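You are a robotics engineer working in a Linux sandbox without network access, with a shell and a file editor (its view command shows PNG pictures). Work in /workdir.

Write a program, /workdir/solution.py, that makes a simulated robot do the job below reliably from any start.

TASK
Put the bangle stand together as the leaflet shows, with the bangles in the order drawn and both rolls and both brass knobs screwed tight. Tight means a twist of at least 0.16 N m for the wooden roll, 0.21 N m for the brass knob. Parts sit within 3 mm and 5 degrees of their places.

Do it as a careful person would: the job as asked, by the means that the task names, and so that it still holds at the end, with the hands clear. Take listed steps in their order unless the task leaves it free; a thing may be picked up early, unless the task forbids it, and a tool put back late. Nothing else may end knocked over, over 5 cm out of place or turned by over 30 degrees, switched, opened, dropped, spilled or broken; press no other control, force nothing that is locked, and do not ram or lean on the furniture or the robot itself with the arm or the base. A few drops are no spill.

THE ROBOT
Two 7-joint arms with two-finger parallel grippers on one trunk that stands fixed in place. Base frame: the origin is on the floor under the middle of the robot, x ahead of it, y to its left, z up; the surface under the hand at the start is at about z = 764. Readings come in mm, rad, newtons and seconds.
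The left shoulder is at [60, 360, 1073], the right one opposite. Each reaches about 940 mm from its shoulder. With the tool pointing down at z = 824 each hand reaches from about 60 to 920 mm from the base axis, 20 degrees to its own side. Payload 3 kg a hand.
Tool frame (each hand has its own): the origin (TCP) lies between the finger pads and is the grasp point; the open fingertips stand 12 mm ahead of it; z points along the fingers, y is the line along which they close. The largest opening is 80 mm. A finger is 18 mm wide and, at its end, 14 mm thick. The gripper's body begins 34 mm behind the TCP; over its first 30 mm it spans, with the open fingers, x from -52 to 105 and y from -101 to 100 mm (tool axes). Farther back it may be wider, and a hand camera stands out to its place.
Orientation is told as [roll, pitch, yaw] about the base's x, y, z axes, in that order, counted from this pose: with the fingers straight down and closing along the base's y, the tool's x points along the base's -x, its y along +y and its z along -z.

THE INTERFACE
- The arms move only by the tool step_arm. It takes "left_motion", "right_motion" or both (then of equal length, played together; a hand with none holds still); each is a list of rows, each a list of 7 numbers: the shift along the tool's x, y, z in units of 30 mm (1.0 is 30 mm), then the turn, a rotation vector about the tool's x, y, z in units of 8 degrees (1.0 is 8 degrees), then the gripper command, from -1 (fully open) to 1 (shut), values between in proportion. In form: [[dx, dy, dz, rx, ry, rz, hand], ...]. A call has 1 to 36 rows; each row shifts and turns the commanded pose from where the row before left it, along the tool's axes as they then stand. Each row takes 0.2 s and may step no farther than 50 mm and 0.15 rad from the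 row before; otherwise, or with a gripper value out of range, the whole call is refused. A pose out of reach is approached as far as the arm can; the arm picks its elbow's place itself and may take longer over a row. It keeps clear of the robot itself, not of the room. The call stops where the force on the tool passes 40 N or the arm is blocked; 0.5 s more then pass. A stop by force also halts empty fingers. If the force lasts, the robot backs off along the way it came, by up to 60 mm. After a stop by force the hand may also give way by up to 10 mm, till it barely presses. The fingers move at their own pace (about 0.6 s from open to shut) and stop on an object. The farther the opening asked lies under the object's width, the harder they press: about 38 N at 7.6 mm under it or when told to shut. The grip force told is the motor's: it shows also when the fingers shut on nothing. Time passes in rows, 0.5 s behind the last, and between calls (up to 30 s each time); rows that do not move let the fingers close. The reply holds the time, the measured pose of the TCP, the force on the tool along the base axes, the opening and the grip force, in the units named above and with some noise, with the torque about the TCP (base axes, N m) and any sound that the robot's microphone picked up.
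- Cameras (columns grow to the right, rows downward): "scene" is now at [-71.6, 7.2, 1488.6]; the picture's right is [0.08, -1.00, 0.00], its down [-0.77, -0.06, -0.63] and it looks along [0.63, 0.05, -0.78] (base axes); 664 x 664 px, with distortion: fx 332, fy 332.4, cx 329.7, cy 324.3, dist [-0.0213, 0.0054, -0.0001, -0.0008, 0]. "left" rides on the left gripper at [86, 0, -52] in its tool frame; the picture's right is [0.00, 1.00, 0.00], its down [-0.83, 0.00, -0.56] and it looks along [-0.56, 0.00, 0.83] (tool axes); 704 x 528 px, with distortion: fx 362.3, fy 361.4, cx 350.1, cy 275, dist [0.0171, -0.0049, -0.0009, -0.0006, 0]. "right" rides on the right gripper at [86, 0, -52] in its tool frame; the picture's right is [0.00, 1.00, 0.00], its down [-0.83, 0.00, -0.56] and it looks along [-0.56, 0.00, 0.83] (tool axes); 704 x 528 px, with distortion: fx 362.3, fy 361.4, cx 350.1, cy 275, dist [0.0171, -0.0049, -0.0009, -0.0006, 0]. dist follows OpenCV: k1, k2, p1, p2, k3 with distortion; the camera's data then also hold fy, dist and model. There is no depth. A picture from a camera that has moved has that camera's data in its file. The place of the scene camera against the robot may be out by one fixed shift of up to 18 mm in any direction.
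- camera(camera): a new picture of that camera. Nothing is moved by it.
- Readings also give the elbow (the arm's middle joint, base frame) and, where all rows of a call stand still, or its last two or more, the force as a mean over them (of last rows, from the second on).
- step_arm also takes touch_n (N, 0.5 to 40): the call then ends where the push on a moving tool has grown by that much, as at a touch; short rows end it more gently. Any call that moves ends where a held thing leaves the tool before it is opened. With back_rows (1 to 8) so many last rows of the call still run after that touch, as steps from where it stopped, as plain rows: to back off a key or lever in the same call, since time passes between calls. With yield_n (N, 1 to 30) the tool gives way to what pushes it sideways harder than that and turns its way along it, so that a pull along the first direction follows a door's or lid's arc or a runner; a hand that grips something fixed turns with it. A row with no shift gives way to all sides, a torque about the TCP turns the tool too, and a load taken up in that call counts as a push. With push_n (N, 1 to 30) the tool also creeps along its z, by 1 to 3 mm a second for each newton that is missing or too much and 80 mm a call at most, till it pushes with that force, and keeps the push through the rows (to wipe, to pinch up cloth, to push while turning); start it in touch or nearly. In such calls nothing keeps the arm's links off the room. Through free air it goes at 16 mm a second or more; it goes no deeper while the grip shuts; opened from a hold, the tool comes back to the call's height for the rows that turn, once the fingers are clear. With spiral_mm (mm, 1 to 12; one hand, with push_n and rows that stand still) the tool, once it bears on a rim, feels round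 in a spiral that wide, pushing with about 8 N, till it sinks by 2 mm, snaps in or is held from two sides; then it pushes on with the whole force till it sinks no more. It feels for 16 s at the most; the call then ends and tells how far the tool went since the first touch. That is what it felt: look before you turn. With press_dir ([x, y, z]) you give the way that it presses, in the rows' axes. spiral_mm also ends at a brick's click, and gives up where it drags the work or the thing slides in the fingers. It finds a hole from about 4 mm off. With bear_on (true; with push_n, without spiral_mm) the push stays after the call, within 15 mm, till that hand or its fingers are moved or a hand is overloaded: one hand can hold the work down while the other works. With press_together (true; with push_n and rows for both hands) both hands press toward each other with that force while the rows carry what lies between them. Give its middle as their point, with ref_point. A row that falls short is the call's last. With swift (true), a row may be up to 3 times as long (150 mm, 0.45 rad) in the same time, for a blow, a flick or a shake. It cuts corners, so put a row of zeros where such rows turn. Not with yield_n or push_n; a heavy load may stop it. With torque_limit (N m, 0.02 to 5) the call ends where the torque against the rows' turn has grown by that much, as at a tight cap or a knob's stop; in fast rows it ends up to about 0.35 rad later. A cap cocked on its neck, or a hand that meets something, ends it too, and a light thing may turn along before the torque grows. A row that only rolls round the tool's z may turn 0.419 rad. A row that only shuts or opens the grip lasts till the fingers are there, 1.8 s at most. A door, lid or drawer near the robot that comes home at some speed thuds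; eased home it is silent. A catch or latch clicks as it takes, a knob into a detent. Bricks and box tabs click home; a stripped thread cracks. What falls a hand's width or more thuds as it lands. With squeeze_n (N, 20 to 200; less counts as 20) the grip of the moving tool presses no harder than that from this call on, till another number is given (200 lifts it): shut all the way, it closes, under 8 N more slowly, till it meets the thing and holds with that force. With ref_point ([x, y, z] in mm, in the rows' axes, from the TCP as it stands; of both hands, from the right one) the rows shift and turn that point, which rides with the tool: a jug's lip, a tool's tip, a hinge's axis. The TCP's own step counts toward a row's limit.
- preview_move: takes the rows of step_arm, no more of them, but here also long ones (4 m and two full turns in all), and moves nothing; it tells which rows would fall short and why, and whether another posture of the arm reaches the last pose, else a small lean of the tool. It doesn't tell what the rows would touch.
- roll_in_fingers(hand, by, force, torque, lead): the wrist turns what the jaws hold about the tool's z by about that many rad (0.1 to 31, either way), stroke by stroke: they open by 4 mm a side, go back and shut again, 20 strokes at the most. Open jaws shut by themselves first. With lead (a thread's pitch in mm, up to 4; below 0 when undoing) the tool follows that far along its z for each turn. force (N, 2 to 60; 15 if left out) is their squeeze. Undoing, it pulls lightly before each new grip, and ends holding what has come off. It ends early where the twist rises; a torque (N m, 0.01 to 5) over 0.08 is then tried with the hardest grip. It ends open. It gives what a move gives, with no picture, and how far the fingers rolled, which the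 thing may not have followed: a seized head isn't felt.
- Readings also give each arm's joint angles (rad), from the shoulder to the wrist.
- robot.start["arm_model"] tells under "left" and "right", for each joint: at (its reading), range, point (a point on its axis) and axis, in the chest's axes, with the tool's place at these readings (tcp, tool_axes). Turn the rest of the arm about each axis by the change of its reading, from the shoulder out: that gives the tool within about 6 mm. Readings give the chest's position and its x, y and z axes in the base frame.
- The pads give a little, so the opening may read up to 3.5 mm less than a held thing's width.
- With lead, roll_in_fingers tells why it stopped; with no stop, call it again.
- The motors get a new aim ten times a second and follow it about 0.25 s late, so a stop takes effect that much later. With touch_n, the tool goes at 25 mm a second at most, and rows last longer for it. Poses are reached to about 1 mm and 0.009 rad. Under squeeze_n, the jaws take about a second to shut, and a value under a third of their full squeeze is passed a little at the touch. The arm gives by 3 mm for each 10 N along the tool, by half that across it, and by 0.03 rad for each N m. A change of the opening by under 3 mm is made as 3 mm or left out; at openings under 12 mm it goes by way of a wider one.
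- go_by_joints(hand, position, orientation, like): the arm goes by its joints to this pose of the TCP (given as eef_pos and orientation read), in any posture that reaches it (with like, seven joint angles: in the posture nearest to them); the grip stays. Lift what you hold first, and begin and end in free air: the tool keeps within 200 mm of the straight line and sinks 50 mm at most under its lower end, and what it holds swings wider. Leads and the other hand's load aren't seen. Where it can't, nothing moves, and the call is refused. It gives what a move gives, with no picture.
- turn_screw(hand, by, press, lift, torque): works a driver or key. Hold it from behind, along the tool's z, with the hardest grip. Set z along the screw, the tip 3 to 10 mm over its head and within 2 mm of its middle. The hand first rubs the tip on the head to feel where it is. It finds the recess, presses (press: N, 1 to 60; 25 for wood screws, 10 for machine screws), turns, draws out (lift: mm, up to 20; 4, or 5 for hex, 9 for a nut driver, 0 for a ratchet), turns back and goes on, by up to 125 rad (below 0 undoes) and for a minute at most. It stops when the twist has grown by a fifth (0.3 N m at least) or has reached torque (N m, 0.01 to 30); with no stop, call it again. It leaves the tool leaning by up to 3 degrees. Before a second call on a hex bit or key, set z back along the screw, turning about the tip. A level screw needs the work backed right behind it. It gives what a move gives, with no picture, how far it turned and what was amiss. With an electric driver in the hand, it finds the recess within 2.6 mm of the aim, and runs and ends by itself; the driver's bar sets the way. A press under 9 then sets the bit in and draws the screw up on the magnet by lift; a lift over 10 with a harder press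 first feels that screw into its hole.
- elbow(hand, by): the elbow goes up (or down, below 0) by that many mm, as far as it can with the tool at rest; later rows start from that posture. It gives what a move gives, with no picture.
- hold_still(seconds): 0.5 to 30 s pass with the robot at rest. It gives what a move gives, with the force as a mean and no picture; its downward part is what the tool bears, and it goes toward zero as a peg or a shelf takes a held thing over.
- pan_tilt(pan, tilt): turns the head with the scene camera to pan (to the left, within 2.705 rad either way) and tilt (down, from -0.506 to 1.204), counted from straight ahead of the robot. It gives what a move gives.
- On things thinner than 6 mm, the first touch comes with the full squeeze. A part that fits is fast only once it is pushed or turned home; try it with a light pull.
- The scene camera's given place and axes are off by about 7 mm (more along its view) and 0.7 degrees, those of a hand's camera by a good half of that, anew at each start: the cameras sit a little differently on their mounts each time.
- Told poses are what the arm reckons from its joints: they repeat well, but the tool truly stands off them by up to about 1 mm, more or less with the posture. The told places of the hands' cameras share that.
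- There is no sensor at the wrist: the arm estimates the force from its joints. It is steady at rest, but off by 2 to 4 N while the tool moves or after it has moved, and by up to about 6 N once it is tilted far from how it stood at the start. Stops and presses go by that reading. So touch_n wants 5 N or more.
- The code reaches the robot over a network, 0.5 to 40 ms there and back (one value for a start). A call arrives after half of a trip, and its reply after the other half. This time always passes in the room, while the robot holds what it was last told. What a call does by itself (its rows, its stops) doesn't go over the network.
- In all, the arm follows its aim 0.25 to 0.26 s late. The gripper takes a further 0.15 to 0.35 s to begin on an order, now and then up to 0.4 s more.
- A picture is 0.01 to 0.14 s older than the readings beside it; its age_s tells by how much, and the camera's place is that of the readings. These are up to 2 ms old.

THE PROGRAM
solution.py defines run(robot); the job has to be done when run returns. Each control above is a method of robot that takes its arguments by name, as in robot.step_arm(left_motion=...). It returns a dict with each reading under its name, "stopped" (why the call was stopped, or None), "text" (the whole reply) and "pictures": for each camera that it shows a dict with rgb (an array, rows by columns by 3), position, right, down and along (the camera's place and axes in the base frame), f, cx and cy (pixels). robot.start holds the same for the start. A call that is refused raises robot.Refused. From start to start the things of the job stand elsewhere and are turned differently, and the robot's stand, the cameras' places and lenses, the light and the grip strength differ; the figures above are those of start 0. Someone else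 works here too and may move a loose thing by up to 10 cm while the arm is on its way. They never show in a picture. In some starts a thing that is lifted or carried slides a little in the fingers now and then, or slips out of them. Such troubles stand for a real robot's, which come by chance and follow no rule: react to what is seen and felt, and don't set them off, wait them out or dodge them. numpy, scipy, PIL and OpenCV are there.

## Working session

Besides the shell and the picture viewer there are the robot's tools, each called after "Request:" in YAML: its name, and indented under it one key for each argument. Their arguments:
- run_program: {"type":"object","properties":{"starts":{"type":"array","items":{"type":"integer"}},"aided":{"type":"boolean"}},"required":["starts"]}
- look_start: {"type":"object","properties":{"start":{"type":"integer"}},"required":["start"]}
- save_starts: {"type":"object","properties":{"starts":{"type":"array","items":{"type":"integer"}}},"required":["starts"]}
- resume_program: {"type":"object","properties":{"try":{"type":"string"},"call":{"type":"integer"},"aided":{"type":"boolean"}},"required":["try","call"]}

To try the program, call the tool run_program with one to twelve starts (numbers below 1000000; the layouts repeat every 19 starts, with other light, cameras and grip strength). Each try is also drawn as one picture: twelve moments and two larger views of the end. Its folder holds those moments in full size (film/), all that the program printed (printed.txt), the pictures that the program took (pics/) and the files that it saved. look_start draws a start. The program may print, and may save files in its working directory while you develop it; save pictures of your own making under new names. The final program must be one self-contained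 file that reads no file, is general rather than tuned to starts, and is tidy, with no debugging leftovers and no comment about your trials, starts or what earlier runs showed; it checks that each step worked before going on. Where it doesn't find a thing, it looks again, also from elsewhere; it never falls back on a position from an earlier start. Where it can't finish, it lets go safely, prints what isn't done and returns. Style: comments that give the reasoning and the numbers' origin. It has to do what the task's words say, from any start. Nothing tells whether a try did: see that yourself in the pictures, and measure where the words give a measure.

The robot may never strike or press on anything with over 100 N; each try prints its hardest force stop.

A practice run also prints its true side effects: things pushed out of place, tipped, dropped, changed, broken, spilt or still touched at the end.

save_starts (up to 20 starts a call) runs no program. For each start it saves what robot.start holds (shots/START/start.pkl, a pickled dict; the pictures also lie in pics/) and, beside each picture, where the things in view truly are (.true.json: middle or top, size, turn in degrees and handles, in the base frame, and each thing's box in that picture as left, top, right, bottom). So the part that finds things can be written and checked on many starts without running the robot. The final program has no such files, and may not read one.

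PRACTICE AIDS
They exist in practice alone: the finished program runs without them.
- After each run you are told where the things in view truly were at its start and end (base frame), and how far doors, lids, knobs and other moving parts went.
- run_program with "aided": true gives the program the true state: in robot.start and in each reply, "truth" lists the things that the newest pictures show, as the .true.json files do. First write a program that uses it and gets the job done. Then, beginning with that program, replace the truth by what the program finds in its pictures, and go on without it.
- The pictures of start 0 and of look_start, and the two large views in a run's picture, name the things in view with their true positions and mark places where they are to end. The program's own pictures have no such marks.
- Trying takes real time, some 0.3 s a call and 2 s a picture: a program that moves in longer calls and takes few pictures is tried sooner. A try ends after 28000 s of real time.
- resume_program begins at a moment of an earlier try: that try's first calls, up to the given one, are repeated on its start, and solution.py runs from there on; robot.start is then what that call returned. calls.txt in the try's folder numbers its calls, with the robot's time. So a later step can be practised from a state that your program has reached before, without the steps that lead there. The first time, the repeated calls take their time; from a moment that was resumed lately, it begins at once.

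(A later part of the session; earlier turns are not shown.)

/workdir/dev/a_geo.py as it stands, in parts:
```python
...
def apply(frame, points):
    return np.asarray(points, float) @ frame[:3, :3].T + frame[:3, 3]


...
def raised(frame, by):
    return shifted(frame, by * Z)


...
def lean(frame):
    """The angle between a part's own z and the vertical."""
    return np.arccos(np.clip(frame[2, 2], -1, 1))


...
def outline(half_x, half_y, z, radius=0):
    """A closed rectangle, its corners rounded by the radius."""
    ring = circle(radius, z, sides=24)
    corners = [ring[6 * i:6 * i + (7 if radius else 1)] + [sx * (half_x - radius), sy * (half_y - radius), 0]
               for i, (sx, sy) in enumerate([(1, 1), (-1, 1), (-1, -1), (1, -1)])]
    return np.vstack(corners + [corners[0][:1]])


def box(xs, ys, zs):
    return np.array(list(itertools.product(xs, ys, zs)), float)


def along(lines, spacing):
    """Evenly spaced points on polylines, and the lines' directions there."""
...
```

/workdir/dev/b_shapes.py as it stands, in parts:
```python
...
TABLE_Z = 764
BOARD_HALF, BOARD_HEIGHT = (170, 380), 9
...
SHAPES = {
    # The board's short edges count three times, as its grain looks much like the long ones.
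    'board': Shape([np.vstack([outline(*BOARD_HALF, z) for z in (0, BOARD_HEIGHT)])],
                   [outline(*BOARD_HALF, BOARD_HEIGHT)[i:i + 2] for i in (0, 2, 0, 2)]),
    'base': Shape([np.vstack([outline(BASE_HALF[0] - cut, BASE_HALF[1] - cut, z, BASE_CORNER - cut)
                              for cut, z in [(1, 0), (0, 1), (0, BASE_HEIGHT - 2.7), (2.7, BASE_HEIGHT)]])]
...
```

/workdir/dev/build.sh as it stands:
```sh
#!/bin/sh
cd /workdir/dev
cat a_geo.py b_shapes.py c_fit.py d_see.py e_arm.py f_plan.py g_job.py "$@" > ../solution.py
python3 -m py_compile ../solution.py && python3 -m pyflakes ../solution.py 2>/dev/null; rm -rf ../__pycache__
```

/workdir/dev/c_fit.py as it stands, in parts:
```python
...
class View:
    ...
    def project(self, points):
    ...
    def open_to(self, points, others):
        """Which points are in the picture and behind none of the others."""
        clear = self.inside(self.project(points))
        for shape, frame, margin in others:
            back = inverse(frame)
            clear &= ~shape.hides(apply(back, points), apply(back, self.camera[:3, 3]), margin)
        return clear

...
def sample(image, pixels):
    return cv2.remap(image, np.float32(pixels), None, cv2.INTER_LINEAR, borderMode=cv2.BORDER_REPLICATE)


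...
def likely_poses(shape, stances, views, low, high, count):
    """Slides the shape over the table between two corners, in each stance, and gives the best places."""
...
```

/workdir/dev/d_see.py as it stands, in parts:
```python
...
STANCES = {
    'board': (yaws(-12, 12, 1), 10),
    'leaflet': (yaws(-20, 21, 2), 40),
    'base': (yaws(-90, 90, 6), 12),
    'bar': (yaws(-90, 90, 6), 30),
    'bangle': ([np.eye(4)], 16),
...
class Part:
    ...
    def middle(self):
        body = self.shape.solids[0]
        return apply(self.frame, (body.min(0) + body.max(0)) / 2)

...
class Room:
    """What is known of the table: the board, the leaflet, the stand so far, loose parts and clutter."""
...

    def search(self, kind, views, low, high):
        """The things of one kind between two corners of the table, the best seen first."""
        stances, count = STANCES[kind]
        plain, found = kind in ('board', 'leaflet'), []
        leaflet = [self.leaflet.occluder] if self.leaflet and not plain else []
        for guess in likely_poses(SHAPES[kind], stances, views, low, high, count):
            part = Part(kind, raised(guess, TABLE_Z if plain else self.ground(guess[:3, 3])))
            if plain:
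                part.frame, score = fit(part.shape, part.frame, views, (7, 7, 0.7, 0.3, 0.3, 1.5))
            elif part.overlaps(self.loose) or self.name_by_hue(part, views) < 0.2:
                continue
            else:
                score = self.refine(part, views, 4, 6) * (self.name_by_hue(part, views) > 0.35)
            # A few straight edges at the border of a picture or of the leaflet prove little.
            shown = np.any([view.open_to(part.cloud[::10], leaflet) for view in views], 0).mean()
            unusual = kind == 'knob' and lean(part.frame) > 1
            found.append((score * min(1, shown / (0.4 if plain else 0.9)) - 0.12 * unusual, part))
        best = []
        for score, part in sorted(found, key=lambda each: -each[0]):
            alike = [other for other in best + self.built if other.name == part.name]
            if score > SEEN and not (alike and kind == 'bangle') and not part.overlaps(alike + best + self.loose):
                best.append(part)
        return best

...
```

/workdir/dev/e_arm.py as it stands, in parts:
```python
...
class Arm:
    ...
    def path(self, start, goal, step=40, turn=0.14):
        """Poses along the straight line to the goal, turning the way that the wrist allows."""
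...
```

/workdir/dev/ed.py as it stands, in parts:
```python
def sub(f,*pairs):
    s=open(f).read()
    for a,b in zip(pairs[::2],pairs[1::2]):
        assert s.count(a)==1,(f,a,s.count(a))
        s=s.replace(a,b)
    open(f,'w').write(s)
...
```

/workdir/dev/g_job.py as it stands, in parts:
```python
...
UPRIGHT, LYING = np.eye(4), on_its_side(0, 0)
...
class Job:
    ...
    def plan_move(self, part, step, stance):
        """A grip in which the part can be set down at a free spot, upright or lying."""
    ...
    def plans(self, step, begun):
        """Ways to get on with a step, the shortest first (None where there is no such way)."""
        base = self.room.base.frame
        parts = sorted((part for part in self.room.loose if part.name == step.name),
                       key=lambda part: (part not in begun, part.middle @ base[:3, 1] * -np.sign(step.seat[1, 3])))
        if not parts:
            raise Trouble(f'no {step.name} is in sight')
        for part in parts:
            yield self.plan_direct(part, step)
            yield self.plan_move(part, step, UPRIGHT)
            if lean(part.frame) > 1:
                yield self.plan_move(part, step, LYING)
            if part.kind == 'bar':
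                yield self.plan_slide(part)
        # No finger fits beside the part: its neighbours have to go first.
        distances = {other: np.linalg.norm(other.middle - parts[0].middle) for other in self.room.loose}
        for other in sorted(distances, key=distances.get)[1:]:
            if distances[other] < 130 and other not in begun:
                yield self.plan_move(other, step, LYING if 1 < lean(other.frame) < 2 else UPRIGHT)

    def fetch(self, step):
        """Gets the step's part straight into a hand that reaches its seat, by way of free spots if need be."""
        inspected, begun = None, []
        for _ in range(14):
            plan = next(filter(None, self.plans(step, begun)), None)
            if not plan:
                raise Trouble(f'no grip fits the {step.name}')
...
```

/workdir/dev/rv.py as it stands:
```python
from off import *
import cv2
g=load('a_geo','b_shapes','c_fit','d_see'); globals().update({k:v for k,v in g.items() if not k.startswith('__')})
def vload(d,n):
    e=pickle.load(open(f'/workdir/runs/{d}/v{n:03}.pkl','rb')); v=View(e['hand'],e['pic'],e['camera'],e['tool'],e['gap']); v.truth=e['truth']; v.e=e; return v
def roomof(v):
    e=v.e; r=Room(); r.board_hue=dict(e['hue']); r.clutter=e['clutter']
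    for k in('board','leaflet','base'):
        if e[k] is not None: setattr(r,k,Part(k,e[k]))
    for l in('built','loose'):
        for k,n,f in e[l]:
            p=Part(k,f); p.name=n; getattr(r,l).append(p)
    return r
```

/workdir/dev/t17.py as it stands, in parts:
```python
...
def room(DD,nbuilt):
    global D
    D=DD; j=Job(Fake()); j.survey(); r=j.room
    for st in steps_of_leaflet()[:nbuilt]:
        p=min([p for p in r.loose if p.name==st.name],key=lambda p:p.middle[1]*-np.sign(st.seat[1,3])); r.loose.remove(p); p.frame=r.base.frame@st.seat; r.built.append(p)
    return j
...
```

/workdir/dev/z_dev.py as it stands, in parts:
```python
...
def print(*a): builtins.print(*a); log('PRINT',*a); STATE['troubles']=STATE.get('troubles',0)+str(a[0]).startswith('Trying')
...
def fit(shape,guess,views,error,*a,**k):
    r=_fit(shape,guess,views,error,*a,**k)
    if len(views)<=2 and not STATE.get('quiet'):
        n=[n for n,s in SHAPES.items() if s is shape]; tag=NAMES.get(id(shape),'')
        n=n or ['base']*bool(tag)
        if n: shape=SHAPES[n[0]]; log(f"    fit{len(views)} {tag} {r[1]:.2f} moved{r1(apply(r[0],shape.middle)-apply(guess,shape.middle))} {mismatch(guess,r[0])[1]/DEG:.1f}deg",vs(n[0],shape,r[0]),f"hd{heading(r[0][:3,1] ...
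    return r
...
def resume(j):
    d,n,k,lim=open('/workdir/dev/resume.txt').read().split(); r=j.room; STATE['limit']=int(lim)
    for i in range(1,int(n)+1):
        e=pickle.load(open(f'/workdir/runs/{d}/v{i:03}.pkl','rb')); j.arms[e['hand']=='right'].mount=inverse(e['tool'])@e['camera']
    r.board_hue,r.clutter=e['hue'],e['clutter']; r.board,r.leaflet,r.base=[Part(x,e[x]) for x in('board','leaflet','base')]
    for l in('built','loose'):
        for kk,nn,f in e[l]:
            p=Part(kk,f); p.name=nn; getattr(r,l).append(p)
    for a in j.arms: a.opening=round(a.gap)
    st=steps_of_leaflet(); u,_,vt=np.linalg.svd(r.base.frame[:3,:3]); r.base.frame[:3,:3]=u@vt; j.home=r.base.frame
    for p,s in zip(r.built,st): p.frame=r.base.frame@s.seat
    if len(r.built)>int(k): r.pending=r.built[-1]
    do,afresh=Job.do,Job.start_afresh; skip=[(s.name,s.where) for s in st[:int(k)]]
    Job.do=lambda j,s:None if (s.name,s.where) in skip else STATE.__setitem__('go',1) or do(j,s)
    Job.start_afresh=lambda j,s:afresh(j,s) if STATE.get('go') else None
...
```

View /workdir/v/m.png

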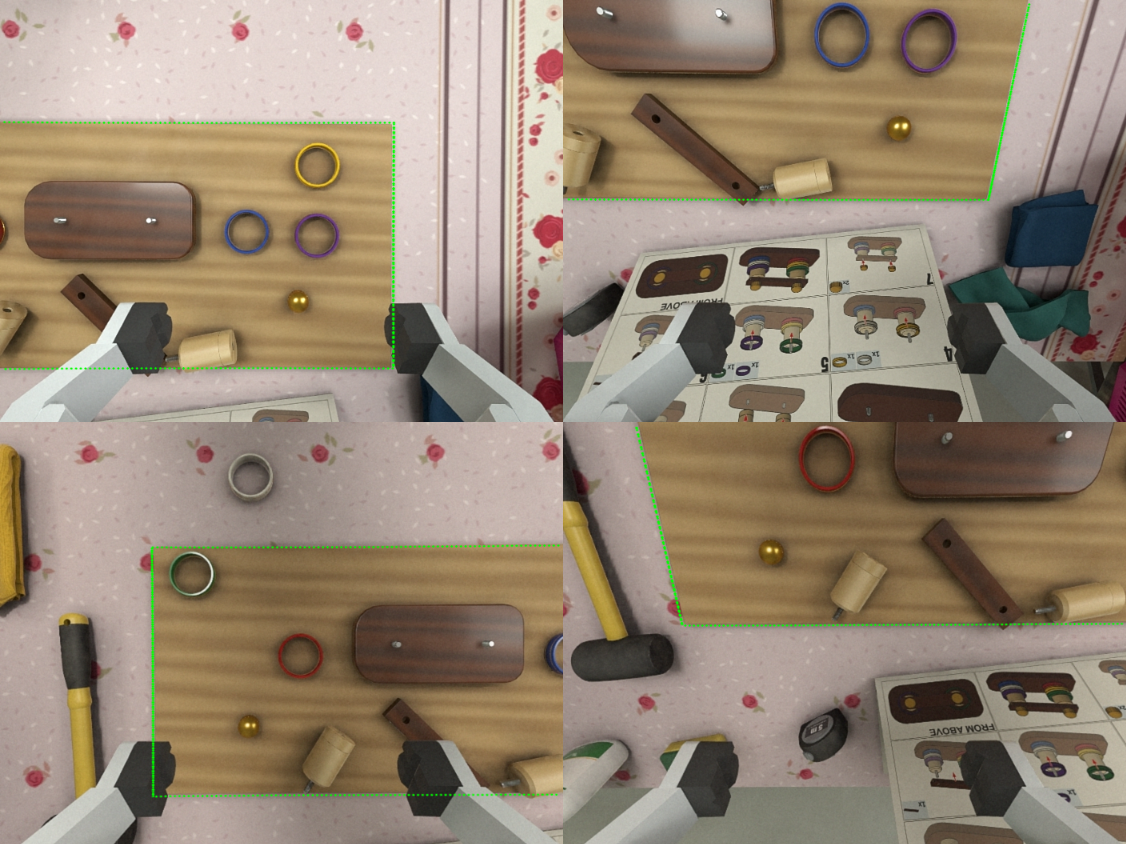

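```bash
cd /workdir/dev; export OMP_NUM_THREADS=1 OPENBLAS_NUM_THREADS=1; cat a_geo.py | sed -n 1,177p; cat > /tmp/g4.py <<'E'
import sys; sys.path.insert(0,'/workdir/dev')
from rv import *
def contrast(frame,views,thr):
    rims=[apply(frame,box(range(-150,151,15),(-y,y),(BOARD_HEIGHT,))) for y in (BOARD_HALF[1]-15,BOARD_HALF[1]+20)]
    out=[]
    for v in views:
        shown=np.all([v.open_to(r,v.riding) for r in rims],0)
        if shown.any():
            a,b=[sample(v.tone,v.project(r[shown])[None])[0] for r in rims]
            out+=list(np.linalg.norm(a-b,axis=1))
    out=np.array(out or [0])
    return (out>thr).mean(),np.median(out),len(out)
for D in sorted(glob.glob('/workdir/runs/01[0156789]_*')+glob.glob('/workdir/runs/02[345]_*'))[int(sys.argv[1])::2]:
    d=os.path.basename(D)
    try: V=[vload(d,n) for n in range(1,5)]
    except Exception as e: continue
    T=[t for v in V for t in v.truth or [] if 'board' in t['name']][0]['centre']
    st,count=STANCES['board']; R=[]
    for gs in likely_poses(SHAPES['board'],st,V,(380,-350),(950,350),10):
        f,s=fit(SHAPES['board'],raised(gs,TABLE_Z),V,(7,7,.7,.3,.3,1.5)); R.append((np.linalg.norm(f[:2,3]-T[:2])<8,s,*contrast(f,V,0.2)))
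    tr=max([r for r in R if r[0]],key=lambda r:r[1],default=None); fa=max([r for r in R if not r[0]],key=lambda r:r[1]+0.3*r[2])
    print(d[-3:],'rank',[r[0] for r in R].index(True) if tr else None,'true',np.round(tr[1:],2) if tr else None,'false',np.round(fa[1:],2),flush=True)
E
(python3 /tmp/g4.py 0 > /tmp/o0 & python3 /tmp/g4.py 1 > /tmp/o1; wait); cat /tmp/o0 /tmp/o1 | sed 's/  */ /g'
```

```text
"""Puts the bangle stand together: rolls, bangles, top bar, knobs.

Lengths are in mm, angles in rad unless a name says degrees. A pose is a 4 x 4 matrix.
"""
import collections
import functools
import heapq
import itertools

import cv2
import numpy as np
from scipy.ndimage import maximum_filter
from scipy.spatial import ConvexHull, cKDTree
from scipy.spatial.transform import Rotation

X, Y, Z = np.eye(3)
DEG = np.pi / 180


# ---------------------------------------------------------------- geometry

def pose(position=(0, 0, 0), turn=(0, 0, 0)):
    """The pose with this position and this rotation (a matrix or a rotation vector)."""
    result = np.eye(4)
    turn = np.asarray(turn, float)
    result[:3, :3] = turn if turn.ndim == 2 else cv2.Rodrigues(turn)[0]
    result[:3, 3] = position
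    return result


def inverse(frame):
    return np.linalg.inv(frame)


def apply(frame, points):
    return np.asarray(points, float) @ frame[:3, :3].T + frame[:3, 3]


def shifted(frame, by):
    return pose(frame[:3, 3] + by, frame[:3, :3])


def raised(frame, by):
    return shifted(frame, by * Z)


def spun(frame, angle, about=None):
    """The pose turned about the vertical through a point (its own origin if none is given)."""
    about = frame[:3, 3] if about is None else about
    return pose(about, angle * Z) @ shifted(frame, -about)


def unit(vector):
    return vector / (np.linalg.norm(vector) + 1e-12)


def rotation_vector(frame):
    return Rotation.from_matrix(frame[:3, :3]).as_rotvec()


def heading(vector):
    return np.arctan2(vector[1], vector[0])


def wrapped(angle):
    return (angle + np.pi) % (2 * np.pi) - np.pi


def lean(frame):
    """The angle between a part's own z and the vertical."""
    return np.arccos(np.clip(frame[2, 2], -1, 1))


def apart(a, b):
    """The level distance between two poses."""
    return np.linalg.norm(a[:2, 3] - b[:2, 3])


def mismatch(a, b):
    """The distance and the angle between two poses."""
    step = inverse(a) @ b
    return np.linalg.norm(step[:3, 3]), np.linalg.norm(rotation_vector(step))


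def circle(radius, z, x=0, y=0, sides=48):
    angle = np.linspace(0, 2 * np.pi, sides + 1)
    return np.c_[x + radius * np.cos(angle), y + radius * np.sin(angle), np.full(sides + 1, z)]


def turned(profile, x=0, y=0, sides=48):
    """The corners of a solid of revolution with the profile [(radius, z), ...]."""
    return np.vstack([circle(radius, z, x, y, sides) for radius, z in profile])


def outline(half_x, half_y, z, radius=0):
    """A closed rectangle, its corners rounded by the radius."""
    ring = circle(radius, z, sides=24)
    corners = [ring[6 * i:6 * i + (7 if radius else 1)] + [sx * (half_x - radius), sy * (half_y - radius), 0]
               for i, (sx, sy) in enumerate([(1, 1), (-1, 1), (-1, -1), (1, -1)])]
    return np.vstack(corners + [corners[0][:1]])


def box(xs, ys, zs):
    return np.array(list(itertools.product(xs, ys, zs)), float)


def along(lines, spacing):
    """Evenly spaced points on polylines, and the lines' directions there."""
    starts = np.vstack([line[:-1] for line in lines])
    steps = np.vstack([np.diff(line, axis=0) for line in lines])
    lengths = np.linalg.norm(steps, axis=1) + 1e-9
    ends = np.cumsum(lengths)
    marks = np.arange(spacing / 2, ends[-1], spacing)
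    index = np.searchsorted(ends, marks)
    directions = steps[index] / lengths[index, None]
    return starts[index] + directions * (marks - ends[index] + lengths[index])[:, None], directions


class Shape:
    """A thing as convex solids, whose silhouettes are edges in a picture, and further sharp lines.

    A ring has a bore (radius, height of its upper rim), through which one can look.
    """

    def __init__(self, solids, lines=(), bore=None):
        self.solids, self.lines, self.bore = solids, list(lines), bore
        self.faces = [np.unique(ConvexHull(solid).equations.round(5), axis=0) for solid in solids]
        self.corners = np.vstack(self.solids + self.lines)
        self.low, self.high = self.corners.min(0), self.corners.max(0)
        self.middle = (self.low + self.high) / 2

    def skin(self):
        """Points about 3 mm apart all over the surface."""
        random, points = np.random.default_rng(0), [self.corners]
        for solid in self.solids:
            for triangle in solid[ConvexHull(solid).simplices]:
                area = np.linalg.norm(np.cross(*(triangle[1:] - triangle[0]))) / 2
                points.append(random.dirichlet([0.7] * 3, int(area / 3) + 1) @ triangle)
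        points = np.vstack(points)
        return points[np.unique((points / 3).round(), axis=0, return_index=True)[1]]

    def core(self):
        """Points well inside the material, at which a picture shows the thing's colour."""
        if self.bore:
            return circle(self.bore[0] + 1.4, 0.7 * self.bore[1], sides=32)
        body = self.solids[0]
        return body.mean(0) + 0.6 * (self.skin[::len(self.skin) // 60] - body.mean(0))

    def edges(self, eye, spacing):
        """Points on the edges that an eye sees, and the edges' directions (all in the thing's frame)."""
        lines = list(self.lines)
        for solid in self.solids:
            rays = solid - eye
            ahead = (rays / np.linalg.norm(rays, axis=1, keepdims=True)).mean(0)
            flat = rays @ np.linalg.svd(ahead[None])[2][1:].T / np.maximum(rays @ ahead, 1)[:, None]
            rim = cv2.convexHull(np.float32(100 * flat), returnPoints=False)[:, 0]
            lines.append(solid[np.r_[rim, rim[0]]])
        points, directions = along(lines, spacing)
        shown = ~self.hides(points, eye, -0.25)
        return points[shown], directions[shown]

    def hides(self, points, eye, margin):
        """Which sight lines pass through the solids grown by the margin (all in the thing's frame)."""
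        hidden = np.zeros(len(points), bool)
        for faces in self.faces:
            outside = points @ faces[:, :3].T + faces[:, 3] - margin
            rate = (eye - points) @ faces[:, :3].T + 1e-9
            crossing = -outside / rate
            enter = np.where(rate < 0, crossing, 0).max(1).clip(0)
            hidden |= enter < np.where(rate > 0, crossing, 1).min(1)
        if self.bore:
            radius, top = self.bore
            at_rim = points + (eye - points) * ((top - points[:, 2]) / (eye[2] - points[:, 2]))[:, None]
            hidden &= np.maximum(np.hypot(*points.T[:2]), np.hypot(*at_rim.T[:2])) > radius + 0.05
        return hidden
t95 rank 0 true [ 0.78 1. 0.61 67. ] false [ 0.55 0.96 0.6 67. ]
t97 rank 0 true [ 0.67 1. 0.61 60. ] false [ 0.52 0.98 0.61 62. ]
t23 rank 0 true [ 0.78 1. 0.6 57. ] false [ 0.57 0.65 0.44 55. ]
t28 rank 0 true [ 0.67 1. 0.6 65. ] false [ 0.54 0.98 0.61 64. ]
190 rank 0 true [ 0.77 1. 0.6 64. ] false [ 0.52 0.95 0.6 66. ]
192 rank 0 true [ 0.79 1. 0.6 59. ] false [ 0.55 0.94 0.61 64. ]
194 rank 0 true [ 0.79 1. 0.61 59. ] false [ 0.44 0.95 0.58 64. ]
196 rank 0 true [ 0.77 1. 0.6 66. ] false [ 0.53 0.97 0.6 69. ]
198 rank 0 true [ 0.82 1. 0.62 63. ] false [ 0.49 0.98 0.62 48. ]
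200 rank 0 true [ 0.81 1. 0.59 55. ] false [ 0.45 0.53 0.25 58. ]
202 rank 0 true [ 0.64 1. 0.6 58. ] false [ 0.32 0.95 0.6 57. ]
204 rank 0 true [ 0.84 1. 0.61 64. ] false [ 0.55 0.97 0.6 66. ]
206 rank 0 true [ 0.73 1. 0.61 59. ] false [ 0.34 0.98 0.59 60. ]
208 rank 0 true [ 0.55 1. 0.6 62. ] false [ 0.54 0.61 0.36 56. ]
211 rank 0 true [ 0.62 1. 0.6 58. ] false [ 0.52 0.59 0.33 59. ]
213 rank 0 true [ 0.82 1. 0.6 57. ] false [ 0.58 0.64 0.4 56. ]
219 rank 0 true [ 0.81 1. 0.61 55. ] false [ 0.48 0.45 0.15 65. ]
222 rank 0 true [ 0.7 1. 0.63 55. ] false [ 0.49 0.93 0.63 59. ]
218 rank 0 true [ 0.77 1. 0.6 67. ] false [ 0.54 0.97 0.6 67. ]
227 rank 0 true [ 0.84 1. 0.59 63. ] false [ 0.51 0.93 0.57 68. ]
234 rank 0 true [ 0.76 1. 0.6 67. ] false [ 0.55 0.96 0.6 71. ]
239 rank 0 true [ 0.7 1. 0.61 54. ] false [ 0.47 0.95 0.61 37. ]
242 rank 0 true [ 0.83 1. 0.6 63. ] false [ 0.54 0.97 0.59 66. ]
245 rank 0 true [ 0.8 1. 0.64 68. ] false [ 0.49 0.97 0.63 68. ]
254 rank 0 true [ 0.67 1. 0.61 66. ] false [ 0.45 0.97 0.6 69. ]
264 rank 0 true [ 0.66 1. 0.63 69. ] false [ 0.41 0.98 0.61 59. ]
t96 rank 0 true [ 0.82 1. 0.6 64. ] false [ 0.51 0.96 0.58 68. ]
t98 rank 0 true [ 0.78 1. 0.6 63. ] false [ 0.5 0.97 0.59 66. ]
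t26 rank 0 true [ 0.77 1. 0.61 67. ] false [ 0.59 0.99 0.61 69. ]
t33 rank 0 true [ 0.75 1. 0.61 67. ] false [ 0.53 0.99 0.6 68. ]
191 rank 0 true [ 0.63 1. 0.6 63. ] false [ 0.46 0.95 0.59 66. ]
193 rank 0 true [ 0.87 1. 0.61 63. ] false [ 0.52 0.95 0.61 66. ]
195 rank 0 true [ 0.63 1. 0.6 69. ] false [ 0.32 0.98 0.61 55. ]
197 rank 0 true [ 0.71 1. 0.62 67. ] false [ 0.54 0.99 0.61 69. ]
199 rank 0 true [ 0.78 1. 0.61 68. ] false [ 0.53 0.97 0.61 67. ]
201 rank 0 true [ 0.79 1. 0.63 61. ] false [ 0.52 0.86 0.6 66. ]
203 rank 0 true [ 0.81 1. 0.63 57. ] false [ 0.5 0.93 0.62 61. ]
205 rank 0 true [ 0.83 1. 0.6 59. ] false [ 0.48 0.98 0.59 60. ]
207 rank 0 true [ 0.83 1. 0.64 68. ] false [ 0.45 0.97 0.62 65. ]
210 rank 0 true [ 0.84 1. 0.61 59. ] false [ 0.48 0.95 0.59 65. ]
212 rank 0 true [ 0.83 1. 0.6 60. ] false [ 0.52 0.95 0.59 63. ]
214 rank 0 true [ 0.86 1. 0.61 68. ] false [ 0.5 0.94 0.6 66. ]
220 rank 0 true [ 0.83 1. 0.6 57. ] false [ 0.53 0.85 0.58 61. ]
217 rank 0 true [ 0.75 1. 0.63 63. ] false [ 0.46 0.98 0.62 48. ]
224 rank 0 true [ 0.89 1. 0.59 60. ] false [ 0.6 0.61 0.34 56. ]
228 rank 0 true [ 0.73 1. 0.61 66. ] false [ 0.48 0.9 0.59 61. ]
235 rank 0 true [ 0.75 1. 0.63 67. ] false [ 0.59 0.99 0.62 69. ]
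240 rank 0 true [ 0.83 1. 0.6 59. ] false [ 0.56 0.98 0.61 60. ]
244 rank 0 true [ 0.79 1. 0.6 60. ] false [ 0.46 0.97 0.59 60. ]
250 rank 0 true [ 0.77 1. 0.62 59. ] false [ 0.51 0.95 0.61 62. ]
263 rank 0 true [ 0.61 1. 0.61 59. ] false [6.0e-01 1.3e-01 6.0e-02 6.2e+01]
```

```bash
cd /workdir/runs; for d in 01[789]_* 02[345]_*; do echo "== $d: $(grep -c STEP $d/log.txt) steps; $(tail -1 $d/log.txt | cut -c1-40)"; grep -B1 "PRINT Trying" $d/log.txt | grep -v "^--" | sed 's/ F \[.*//' | cut -c1-120 | paste - - | sed 's/PRINT Trying again, as//; s/  */ /g' | head -4; done
```

```text
== 017_start210: 14 steps; [910 1190] END real 3898
[32 72] . l 2 4s [669.9, 153.7, 828.1]	[32 72] the roll slipped out of the fingers.
== 017_start211: 15 steps; [1006 1329] END real 4205
[52 100] . l 2 4s [719.2, 102.8, 867.4]	[52 100] the roll slipped out of the fingers.
[317 461] . r 2 2s [609.4, -210.8, 867.8]	[317 461] the fingers did not get the red bangle.
== 017_start212: 14 steps; [924 1206] END real 3810
[26 62] fit1 0.07 moved[11.8, -8.3, 0.2] 2.2deg roll@[738.6, 227.6, 794.2] lean90.0 err[52.6, -87.4, 0.2] tilt90 ya	[26 62] the roll is not where it was.
== 017_start213: 17 steps; [1060 1435] END real 4266
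[356 486] . r 2 1s [560.8, 150.1, 867.3]	[356 486] the fingers did not get the blue bangle.
[388 543] . l 9 2s [608.7, 74.5, 918.3]	[388 543] the blue bangle slipped out of the fingers.
[804 1070] . r 25 9s [610.6, -206.4, 864.3]	[804 1070] the knob slipped out of the fingers.
[834 1124] . r 25 7s [595.7, -181.6, 877.8]	[834 1124] the knob slipped out of the fingers.
== 018_start214: 13 steps; [975 1278] END real 3665
== 018_start219: 14 steps; [1062 1405] END real 4123
[379 515] . l 2 2s [704.9, 153.8, 867.2]	[379 515] the fingers did not get the blue bangle.
== 018_start220: 7 steps; [403 605] LIMIT
[297 434] . r 2 2s [711.9, -207.8, 868.2]	[297 434] the fingers did not get the red bangle.
[358 530] . l 2 3s [703.1, 152.4, 823.1]	[358 530] the blue bangle slipped out of the fingers.
[363 540] . l 1 2s [675.9, 138.3, 1079.4]	[363 540] the left arm fell short of a pose.
[384 567] STEP blue bangle right real 1660	[384 567] no blue bangle is in sight.
== 018_start222: 14 steps; [1068 1425] END real 4275
[526 681] . r 3 1s [479.6, -28.6, 849.9]	[526 681] the right arm fell short of a pose.
== 019_start217: 14 steps; [1233 1673] END real 4958
[41 88] . l 7 7s [594.3, 94.3, 824.4]	[41 88] the roll slipped out of the fingers.
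== 019_start218: 14 steps; [1110 1495] END real 4200
[228 347] . r 12 3s [546.5, -129.0, 868.2]	[228 347] the roll slipped out of the fingers.
== 019_start224: 16 steps; [1104 1539] END real 4419
[157 257] . r 13 9s [499.7, -347.0, 866.0]	[157 257] the roll slipped out of the fingers.
[208 353] . r 2 3s [534.8, -330.9, 867.3]	[208 353] the roll slipped out of the fingers.
[523 770] . l 10 4s [513.5, 90.4, 906.4]	[523 770] the yellow bangle slipped out of the fingers.
== 019_start227: 15 steps; [1054 1443] END real 4222
[141 226] . r 2 3s [721.2, -210.5, 829.6]	[141 226] the roll slipped out of the fingers.
[445 633] . l 15 5s [473.8, -151.9, 900.4]	[445 633] the white bangle slipped out of the fingers.
== 023_start228: 15 steps; [981 1335] END real 4026
[28 69] fit1 0.09 moved[-8.9, 1.8, -0.0] 0.5deg roll@[739.7, 255.7, 794.0] lean90.0 err[67.7, -26.3, -0.0] tilt90 y	[28 69] the roll is not where it was.
[915 1239] . l 5 1s [547.4, -7.9, 934.7]	[915 1239] the left arm fell short of a pose.
== 023_start234: 15 steps; [1335 1747] END real 6263
[382 532] . l 2 1s [610.4, 200.4, 866.8]	[382 532] the fingers did not get the blue bangle.
[932 1237] . l 4 2s [598.4, 76.7, 884.2]	[932 1237] the knob does not get tight.
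== 023_start235: 14 steps; [1251 1646] END real 5480
[473 649] . l 2 2s [512.1, 201.0, 867.3]	[473 649] the fingers did not get the yellow bangle.
== 023_start239: 15 steps; [1325 1786] END real 6142
[202 306] . r 14 4s [636.6, -270.7, 870.0]	[202 306] the roll slipped out of the fingers.
[1136 1534] . r 4 2s [696.6, -79.3, 884.5]	[1136 1534] the knob does not get tight.
== 024_start240: 18 steps; [1360 1882] END real 5097
[390 532] . r 4 3s [514.4, -188.9, 919.1]	[390 532] the red bangle slipped out of the fingers.
[550 753] . r 8 4s [534.5, -116.7, 908.4]	[550 753] the white bangle slipped out of the fingers.
[645 906] . l 13 5s [461.1, -157.6, 900.0]	[645 906] the green bangle slipped out of the fingers.
[758 1070] . l 2 2s [615.0, 245.4, 867.8]	[758 1070] the fingers did not get the purple bangle.
== 024_start242: 14 steps; [1170 1551] END real 4236
[39 97] . l 6 3s [698.6, 154.0, 838.2]	[39 97] the roll slipped out of the fingers.
== 024_start244: 2 steps; [271 341] END real 974
[203 290] . r 1 1s [715.5, -164.5, 861.5]	[203 290] something is in the way of the roll.
[212 296] . r 1 2s [715.6, -165.3, 861.6]	[212 296] something is in the way of the roll.
[221 302] . r 1 2s [715.4, -165.6, 861.8]	[221 302] something is in the way of the roll.
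[230 308] . r 1 2s [715.4, -165.1, 861.8]	[230 308] something is in the way of the roll.
== 024_start245: 2 steps; [274 360] END real 1004
[206 309] . r 1 2s [755.3, -212.7, 864.0]	[206 309] something is in the way of the roll.
[215 315] . r 1 2s [754.1, -214.2, 864.0]	[215 315] something is in the way of the roll.
[224 321] . r 1 2s [754.7, -213.1, 863.7]	[224 321] something is in the way of the roll.
[233 327] . r 1 2s [754.9, -213.3, 863.7]	[233 327] something is in the way of the roll.
== 025_start250: 15 steps; [1265 1682] END real 5566
[53 104] . l 2 1s [714.5, 259.0, 872.7]	[53 104] the roll met something where it was to be set down.
[836 1103] . l 19 3s [633.4, 239.6, 860.8]	[836 1103] the knob slipped out of the fingers.
== 025_start254: 14 steps; [1168 1541] END real 5447
[57 111] . l 2 1s [720.3, 75.8, 871.5]	[57 111] the roll met something where it was to be set down.
== 025_start263: 14 steps; [626 959] END real 2829
[184 281] . r 1 4s [443.8, -201.3, 852.7]	[184 281] the roll slipped out of the fingers.
[525 731] move green bangle [449.0, -354.0, 777.0] upright None None	[525 731] no grip fits the green bangle.
[544 757] move green bangle [448.0, -358.0, 771.0] upright None None	[544 757] no grip fits the green bangle.
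[561 802] move green bangle [448.0, -358.0, 771.0] upright None None	[561 802] no grip fits the green bangle.
== 025_start264: 13 steps; [1125 1452] END real 5187
```

```bash
cd /workdir/dev; export OMP_NUM_THREADS=1 OPENBLAS_NUM_THREADS=1; cat ed.py; mkdir -p bak25; cp [a-g]_*.py bak25/; python3 - <<'E'
from ed import *
sub('d_see.py','''    def search(self, kind, views, low, high):
''','''    def stands_out(self, board, views):
        """The share of the board's outline across which the tone changes, as it does not across a stripe of the cloth."""
        edge, steps = along([outline(*BOARD_HALF, BOARD_HEIGHT)], 20)[0], [0]
        rims = [apply(board.frame, edge * np.r_[1 + margin / np.array(BOARD_HALF), 1]) for margin in (-15, 20)]
        for view in views:
            inner, outer = [sample(view.tone, view.project(rim)[None])[0] for rim in rims]
            shown = np.all([view.open_to(rim, view.riding) for rim in rims], 0)
            # Wood and cloth differ by 0.6, two places on the same surface by less than 0.1.
            steps += list(np.linalg.norm(inner - outer, axis=1)[shown] > 0.2)
        return np.mean(steps)

    def search(self, kind, views, low, high):
''','''(7, 7, 0.7, 0.3, 0.3, 1.5))
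''','''(7, 7, 0.7, 0.3, 0.3, 1.5))
                score *= self.stands_out(part, views) if kind == 'board' else 1
''')
sub('g_job.py','''                yield self.plan_move(other, step, LYING if 1 < lean(other.frame) < 2 else UPRIGHT)
''','''                yield self.plan_move(other, step, LYING if 1 < lean(other.frame) < 2 else UPRIGHT)
        # What looks like low clutter may be the cloth's pattern. The hand comes down gently and feels if it is not.
        clutter = self.room.clutter
        doubtful = (np.linalg.norm(clutter[:, :2] - parts[0].middle[:2], axis=1) < 150) & (clutter[:, 2] < TABLE_Z + 70)
        if doubtful.any():
            self.room.clutter = clutter[~doubtful]
            yield from self.plans(step, begun)
''')
E
cat > /tmp/g4.py <<'E'
import sys; sys.path.insert(0,'/workdir/dev')
from rv import *
for D in sorted(glob.glob('/workdir/runs/01[56789]_*')+glob.glob('/workdir/runs/02[345]_*'))[int(sys.argv[1])::2]:
    d=os.path.basename(D)
    V=[vload(d,n) for n in range(1,5)]
    T=[t for v in V for t in v.truth or [] if 'board' in t['name']][0]['centre']
    st,count=STANCES['board']; R=[]
    for gs in likely_poses(SHAPES['board'],st,V,(380,-350),(950,350),10):
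        f,s=fit(SHAPES['board'],raised(gs,TABLE_Z),V,(7,7,.7,.3,.3,1.5)); c=Room().stands_out(Part('board',f),V); R.append((np.linalg.norm(f[:2,3]-T[:2])<8,s*c,c))
    tr=max([r for r in R if r[0]],key=lambda r:r[1],default=None); fa=max([r for r in R if not r[0]],key=lambda r:r[1])
    b=Room().search('board',V,(380,-350),(950,350))[0]
    print(d[-3:],'%.2f/%.2f %.2f/%.2f'%(*tr[1:],*fa[1:]),round(np.linalg.norm(b.frame[:2,3]-T[:2])),end=' | ',flush=True)
E
(python3 /tmp/g4.py 0 > /tmp/o0 & python3 /tmp/g4.py 1 > /tmp/o1; wait); cat /tmp/o0 /tmp/o1
```

```text
def sub(f,*pairs):
    s=open(f).read()
    for a,b in zip(pairs[::2],pairs[1::2]):
        assert s.count(a)==1,(f,a,s.count(a))
        s=s.replace(a,b)
    open(f,'w').write(s)
def cut(f,a,b,new):
    s=open(f).read(); assert s.count(a)==1,(f,a,s.count(a)); i=s.index(a); j=s.index(b,i+1) if b else len(s)
    open(f,'w').write(s[:i]+new+s[j:])
190 0.76/0.99 0.40/0.83 1 | 192 0.76/0.96 0.43/0.88 1 | 194 0.75/0.95 0.45/0.76 1 | 196 0.76/0.99 0.42/0.75 0 | 198 0.82/1.00 0.44/0.76 1 | 200 0.81/1.00 0.40/0.88 1 | 202 0.64/0.99 0.43/0.78 1 | 204 0.83/0.99 0.45/0.84 1 | 206 0.73/0.99 0.41/0.79 0 | 208 0.54/0.99 0.48/0.88 5 | 211 0.60/0.97 0.45/0.87 3 | 213 0.77/0.95 0.50/0.87 1 | 219 0.80/0.99 0.40/0.84 1 | 222 0.70/0.99 0.38/0.84 1 | 218 0.76/0.98 0.33/0.68 1 | 227 0.84/0.99 0.50/0.81 1 | 234 0.75/0.99 0.40/0.78 2 | 239 0.69/0.99 0.33/0.81 1 | 242 0.82/0.99 0.46/0.83 1 | 245 0.79/0.99 0.48/0.88 1 | 254 0.66/0.98 0.42/0.84 3 | 264 0.66/0.99 0.34/0.78 1 | 191 0.63/0.99 0.40/0.86 1 | 193 0.86/0.99 0.51/0.88 0 | 195 0.63/0.99 0.44/0.73 2 | 197 0.70/0.99 0.33/0.78 1 | 199 0.77/0.99 0.36/0.68 3 | 201 0.78/1.00 0.38/0.77 1 | 203 0.80/0.99 0.46/0.79 2 | 205 0.83/0.99 0.47/0.79 2 | 207 0.83/0.99 0.43/0.80 1 | 210 0.84/0.99 0.49/0.89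 1 | 212 0.83/0.99 0.46/0.79 0 | 214 0.84/0.98 0.42/0.72 1 | 220 0.82/1.00 0.42/0.86 2 | 217 0.75/1.00 0.42/0.77 1 | 224 0.89/0.99 0.53/0.88 0 | 228 0.72/0.99 0.40/0.83 1 | 235 0.74/0.99 0.35/0.82 2 | 240 0.83/0.99 0.42/0.79 1 | 244 0.79/0.99 0.50/0.88 2 | 250 0.76/0.99 0.45/0.89 1 | 263 0.61/0.99 0.47/0.77 3 | 
```

```bash
cd /workdir/dev; python3 - <<'E'
from ed import *
sub('d_see.py','''                score *= self.stands_out(part, views) if kind == 'board' else 1
''','''                # A board that is taken too far to one side still has three quarters of its outline right.
                score *= self.stands_out(part, views) ** 3 if kind == 'board' else 1
''')
E
./build.sh z_dev.py; tail -3 ../solution.py
```

```text
    try: j.run()
    except Exception: log(traceback.format_exc()); raise
    log('END',f"real {time.time()-STATE['t0']:.0f}")
```

Request:
run_program:
  starts: [282,267,268,271]
  aided: true

```text
start 282: the program ran to its end; ended at 1589 s after 1172 calls; force stops 0; side effects: none; picture: runs/026_start282/film.png
truly, at the start (base frame, mm): bangle stand base middle [545.0, -30.0, 789.0], turned -90.0 degrees; top bar middle [687.0, -29.0, 779.0], turned 45.0 degrees; red bangle middle [560.0, -210.0, 780.0], turned -90.0 degrees; yellow bangle middle [470.0, 245.0, 780.0], turned -90.0 degrees; green bangle middle [450.0, -354.0, 780.0], turned 69.0 degrees; blue bangle middle [560.0, 150.0, 780.0], turned -90.0 degrees; white bangle middle [316.0, -276.0, 771.0], turned -89.0 degrees; purple bangle middle [565.0, 245.0, 780.0], turned -90.0 degrees; wooden roll middle [719.0, 90.0, 794.0], turned -79.0 degrees; wooden roll middle [700.0, -182.0, 794.0], turned -32.0 degrees; brass knob middle [655.0, 220.0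, 783.0], turned -90.0 degrees; brass knob middle [655.0, -280.0, 783.0], turned -90.0 degrees; rubber mallet middle [660.0, -500.0, 793.0], turned 6.0 degrees; right tool box catch middle [638.0, -677.0, 896.0], turned to 0.0 degrees (shut 0.0, open 100.0); bangle stand kit board middle [580.0, -30.0, 768.0], turned -90.0 degrees; yellow t-shirt middle [376.0, -678.0, 775.0], its own corners (two of the hem, then the upper outer ends) [[486.0, -650.0, 777.0], [485.0, -725.0, 772.0], [406.0, -744.0, 773.0], [405.0, -614.0, 775.0]], the middle of its top edge [488.0, -673.0, 773.0], 29% lying open
truly, at the end (base frame, mm): bangle stand base middle [547.0, -29.0, 789.0], turned -90.0 degrees; top bar middle [546.0, -28.0, 865.0], turned 90.0 degrees; red bangle middle [546.0, 29.0, 800.0], turned -119.0 degrees; yellow bangle middle [546.0, 29.0, 814.0], turned -167.0 degrees; green bangle middle [547.0, 29.0, 828.0], turned 169.0 degrees; blue bangle middle [548.0, -87.0, 800.0], turned -43.0 degrees; white bangle middle [548.0, -87.0, 814.0], turned -101.0 degrees; purple bangle middle [547.0, -86.0, 828.0], turned -173.0 degrees; wooden roll middle [546.0, 29.0, 838.0], turned -151.0 degrees; wooden roll middle [547.0, -87.0, 838.0], turned 104.0 degrees; brass knob middle [546.0, 29.0, 882.0], turned -42.0 degrees; brass knob middle [547.0, -87.0, 882.0], turned 105.0 degrees; yellow t-shirt middle [376.0, -678.0, 775.0], its own corners (two of the hem, then the upper outer ends) [[486.0, -650.0, 777.0], [485.0, -725.0, 772.0], [406.0, -744.0, 773.0], [405.0, -614.0, 775.0]], the middle of its top edge [488.0, -673.0, 773.0], 29% lying open
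truly, parts that move: right tool box catch turns from 0 (shut) to 100 (open) degrees: 0 at the start, 0 to 0 on the way, 0 at the end
The left roll took twists of 0.38 0.4 N m.
The right roll took twists of 0.36 0.44 N m.
Trying again, as the bar slipped out of the fingers.
Trying again, as the fingers did not get the bar.
The left knob took twists of 0.32 0.42 N m.
The right knob took twists of 0.29 0.38 N m.

start 267: the program ran to its end; ended at 1561 s after 1150 calls; force stops 0; side effects: none; picture: runs/026_start267/film.png
truly, at the start (base frame, mm): bangle stand base middle [545.0, 20.0, 789.0], turned -90.0 degrees; top bar middle [679.0, -1.0, 779.0], turned 47.0 degrees; red bangle middle [560.0, -160.0, 780.0], turned -90.0 degrees; yellow bangle middle [470.0, 295.0, 780.0], turned -90.0 degrees; green bangle middle [516.0, -301.0, 780.0], turned 142.0 degrees; blue bangle middle [560.0, 200.0, 780.0], turned -90.0 degrees; white bangle middle [430.0, -197.0, 780.0], turned 76.0 degrees; purple bangle middle [565.0, 295.0, 780.0], turned -90.0 degrees; wooden roll middle [672.0, 156.0, 794.0], turned -130.0 degrees; wooden roll middle [721.0, -176.0, 794.0], turned -62.0 degrees; brass knob middle [655.0, 270.0, 783.0], turned -90.0 degrees; brass knob middle [655.0, -230.0, 783.0], turned -90.0 degrees; bangle stand kit board middle [580.0, 20.0, 768.0], turned -90.0 degrees; rubber mallet middle [660.0, -450.0, 793.0], turned 6.0 degrees; bangle stand leaflet middle [864.0, 108.0, 897.0], turned -90.0 degrees
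truly, at the end (base frame, mm): bangle stand base middle [543.0, 22.0, 789.0], turned -89.0 degrees; top bar middle [542.0, 23.0, 865.0], turned 91.0 degrees; red bangle middle [542.0, 80.0, 800.0], turned -134.0 degrees; yellow bangle middle [542.0, 80.0, 814.0], turned -159.0 degrees; green bangle middle [541.0, 80.0, 828.0], turned -131.0 degrees; blue bangle middle [543.0, -36.0, 800.0], turned -128.0 degrees; white bangle middle [544.0, -36.0, 814.0], turned 68.0 degrees; purple bangle middle [543.0, -37.0, 828.0], turned 174.0 degrees; wooden roll middle [542.0, 80.0, 838.0], turned -131.0 degrees; wooden roll middle [543.0, -36.0, 838.0], turned 58.0 degrees; brass knob middle [542.0, 80.0, 882.0], turned -48.0 degrees; brass knob middle [543.0, -36.0, 882.0], turned 115.0 degrees; yellow t-shirt middle [376.0, -628.0, 775.0], its own corners (two of the hem, then the upper outer ends) [[486.0, -600.0, 777.0], [485.0, -675.0, 772.0], [406.0, -694.0, 773.0], [406.0, -564.0, 775.0]], the middle of its top edge [488.0, -623.0, 773.0], 29% lying open; right tool box catch middle [638.0, -627.0, 896.0], turned to 0.0 degrees (shut 0.0, open 100.0)
truly, parts that move: right tool box catch turns from 0 (shut) to 100 (open) degrees: 0 at the start, 0 to 0 on the way, 0 at the end
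Trying again, as the roll is not where it was.
The left roll took twists of 0.26 0.38 N m.
The right roll took twists of 0.3 0.34 N m.
Trying again, as the green bangle slipped out of the fingers.
Trying again, as the right arm was stopped on its way (stopped in row 2 (right hand): the held thing left the tool; the commanded pose is now the measured one).
The left knob took twists of 0.37 0.3 N m.
The right knob took twists of 0.28 0.3 N m.

start 268: the program ran to its end; ended at 1587 s after 1184 calls; force stops 0; side effects: none; picture: runs/026_start268/film.png
truly, at the start (base frame, mm): bangle stand base middle [595.0, -30.0, 789.0], turned -90.0 degrees; top bar middle [719.0, -66.0, 779.0], turned -105.0 degrees; red bangle middle [610.0, -210.0, 780.0], turned -90.0 degrees; yellow bangle middle [520.0, 245.0, 780.0], turned -90.0 degrees; green bangle middle [469.0, -352.0, 780.0], turned 70.0 degrees; blue bangle middle [610.0, 150.0, 780.0], turned -90.0 degrees; white bangle middle [445.0, -175.0, 777.0], turned -88.0 degrees; purple bangle middle [615.0, 245.0, 780.0], turned -90.0 degrees; wooden roll middle [772.0, 74.0, 794.0], turned 157.0 degrees; wooden roll middle [765.0, -249.0, 794.0], turned 133.0 degrees; brass knob middle [705.0, 220.0, 783.0], turned -90.0 degrees; brass knob middle [705.0, -280.0, 783.0], turned -90.0 degrees; bangle stand kit board middle [630.0, -30.0, 768.0], turned -90.0 degrees; rubber mallet middle [710.0, -500.0, 793.0], turned 6.0 degrees; right tool box catch middle [688.0, -677.0, 896.0], turned to 0.0 degrees (shut 0.0, open 100.0)
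truly, at the end (base frame, mm): bangle stand base middle [597.0, -29.0, 789.0], turned -90.0 degrees; top bar middle [596.0, -29.0, 865.0], turned -90.0 degrees; red bangle middle [597.0, 29.0, 800.0], turned -126.0 degrees; yellow bangle middle [597.0, 29.0, 814.0], turned -163.0 degrees; green bangle middle [596.0, 29.0, 828.0], turned 157.0 degrees; blue bangle middle [596.0, -86.0, 800.0], turned -127.0 degrees; white bangle middle [596.0, -86.0, 814.0], turned 14.0 degrees; purple bangle middle [596.0, -86.0, 828.0], turned -175.0 degrees; wooden roll middle [597.0, 29.0, 838.0], turned -130.0 degrees; wooden roll middle [596.0, -87.0, 838.0], turned 172.0 degrees; brass knob middle [597.0, 29.0, 882.0], turned -37.0 degrees; brass knob middle [596.0, -87.0, 882.0], turned 102.0 degrees; yellow t-shirt middle [426.0, -678.0, 775.0], its own corners (two of the hem, then the upper outer ends) [[536.0, -650.0, 777.0], [535.0, -725.0, 772.0], [456.0, -744.0, 773.0], [455.0, -614.0, 775.0]], the middle of its top edge [538.0, -673.0, 773.0], 29% lying open; right tool box catch middle [688.0, -677.0, 896.0], turned to 0.0 degrees (shut 0.0, open 100.0)
truly, parts that move: right tool box catch turns from 0 (shut) to 100 (open) degrees: 0 at the start, 0 to 0 on the way, 0 at the end
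The left roll took twists of 0.24 0.44 N m.
The right roll took twists of 0.34 0.46 N m.
The left knob took twists of 0.34 0.21 0.22 0.44 N m.
The right knob took twists of 0.32 0.34 N m.

start 271: the program ran to its end; ended at 1596 s after 1174 calls; force stops 0; side effects: none; picture: runs/026_start271/film.png
truly, at the start (base frame, mm): bangle stand base middle [645.0, 20.0, 789.0], turned -90.0 degrees; top bar middle [783.0, 12.0, 779.0], turned -90.0 degrees; red bangle middle [660.0, -160.0, 780.0], turned -90.0 degrees; yellow bangle middle [570.0, 295.0, 780.0], turned -90.0 degrees; green bangle middle [460.0, -208.0, 771.0], turned -6.0 degrees; blue bangle middle [660.0, 200.0, 780.0], turned -90.0 degrees; white bangle middle [586.0, -280.0, 780.0], turned 133.0 degrees; purple bangle middle [665.0, 295.0, 780.0], turned -90.0 degrees; wooden roll middle [820.0, 157.0, 794.0], turned -30.0 degrees; wooden roll middle [921.0, -120.0, 785.0], turned -131.0 degrees; brass knob middle [755.0, 270.0, 783.0], turned -90.0 degrees; brass knob middle [755.0, -230.0, 783.0], turned -90.0 degrees; rubber mallet middle [760.0, -450.0, 793.0], turned 6.0 degrees; right tool box catch middle [738.0, -627.0, 896.0], turned to 0.0 degrees (shut 0.0, open 100.0); bangle stand kit board middle [680.0, 20.0, 768.0], turned -90.0 degrees
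truly, at the end (base frame, mm): bangle stand base middle [649.0, 12.0, 789.0], turned -92.0 degrees; top bar middle [648.0, 13.0, 865.0], turned -92.0 degrees; red bangle middle [650.0, 70.0, 800.0], turned -134.0 degrees; yellow bangle middle [651.0, 70.0, 814.0], turned -159.0 degrees; green bangle middle [650.0, 70.0, 828.0], turned -44.0 degrees; blue bangle middle [647.0, -45.0, 800.0], turned -137.0 degrees; white bangle middle [646.0, -46.0, 814.0], turned -150.0 degrees; purple bangle middle [647.0, -46.0, 828.0], turned -131.0 degrees; wooden roll middle [651.0, 70.0, 838.0], turned -136.0 degrees; wooden roll middle [647.0, -46.0, 838.0], turned 11.0 degrees; brass knob middle [651.0, 70.0, 882.0], turned 57.0 degrees; brass knob middle [647.0, -46.0, 882.0], turned 101.0 degrees; yellow t-shirt middle [477.0, -627.0, 775.0], its own corners (two of the hem, then the upper outer ends) [[586.0, -600.0, 777.0], [585.0, -675.0, 772.0], [506.0, -694.0, 773.0], [506.0, -564.0, 775.0]], the middle of its top edge [588.0, -623.0, 773.0], 29% lying open
truly, parts that move: right tool box catch turns from 0 (shut) to 100 (open) degrees: 0 at the start, 0 to 0 on the way, 0 at the end
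The left roll took twists of 0.28 0.51 N m.
The right roll took twists of 0.43 0.48 N m.
Trying again, as the red bangle slipped out of the fingers.
The left knob took twists of 0.43 0.41 N m.
The right knob took twists of 0.34 0.27 N m.
```

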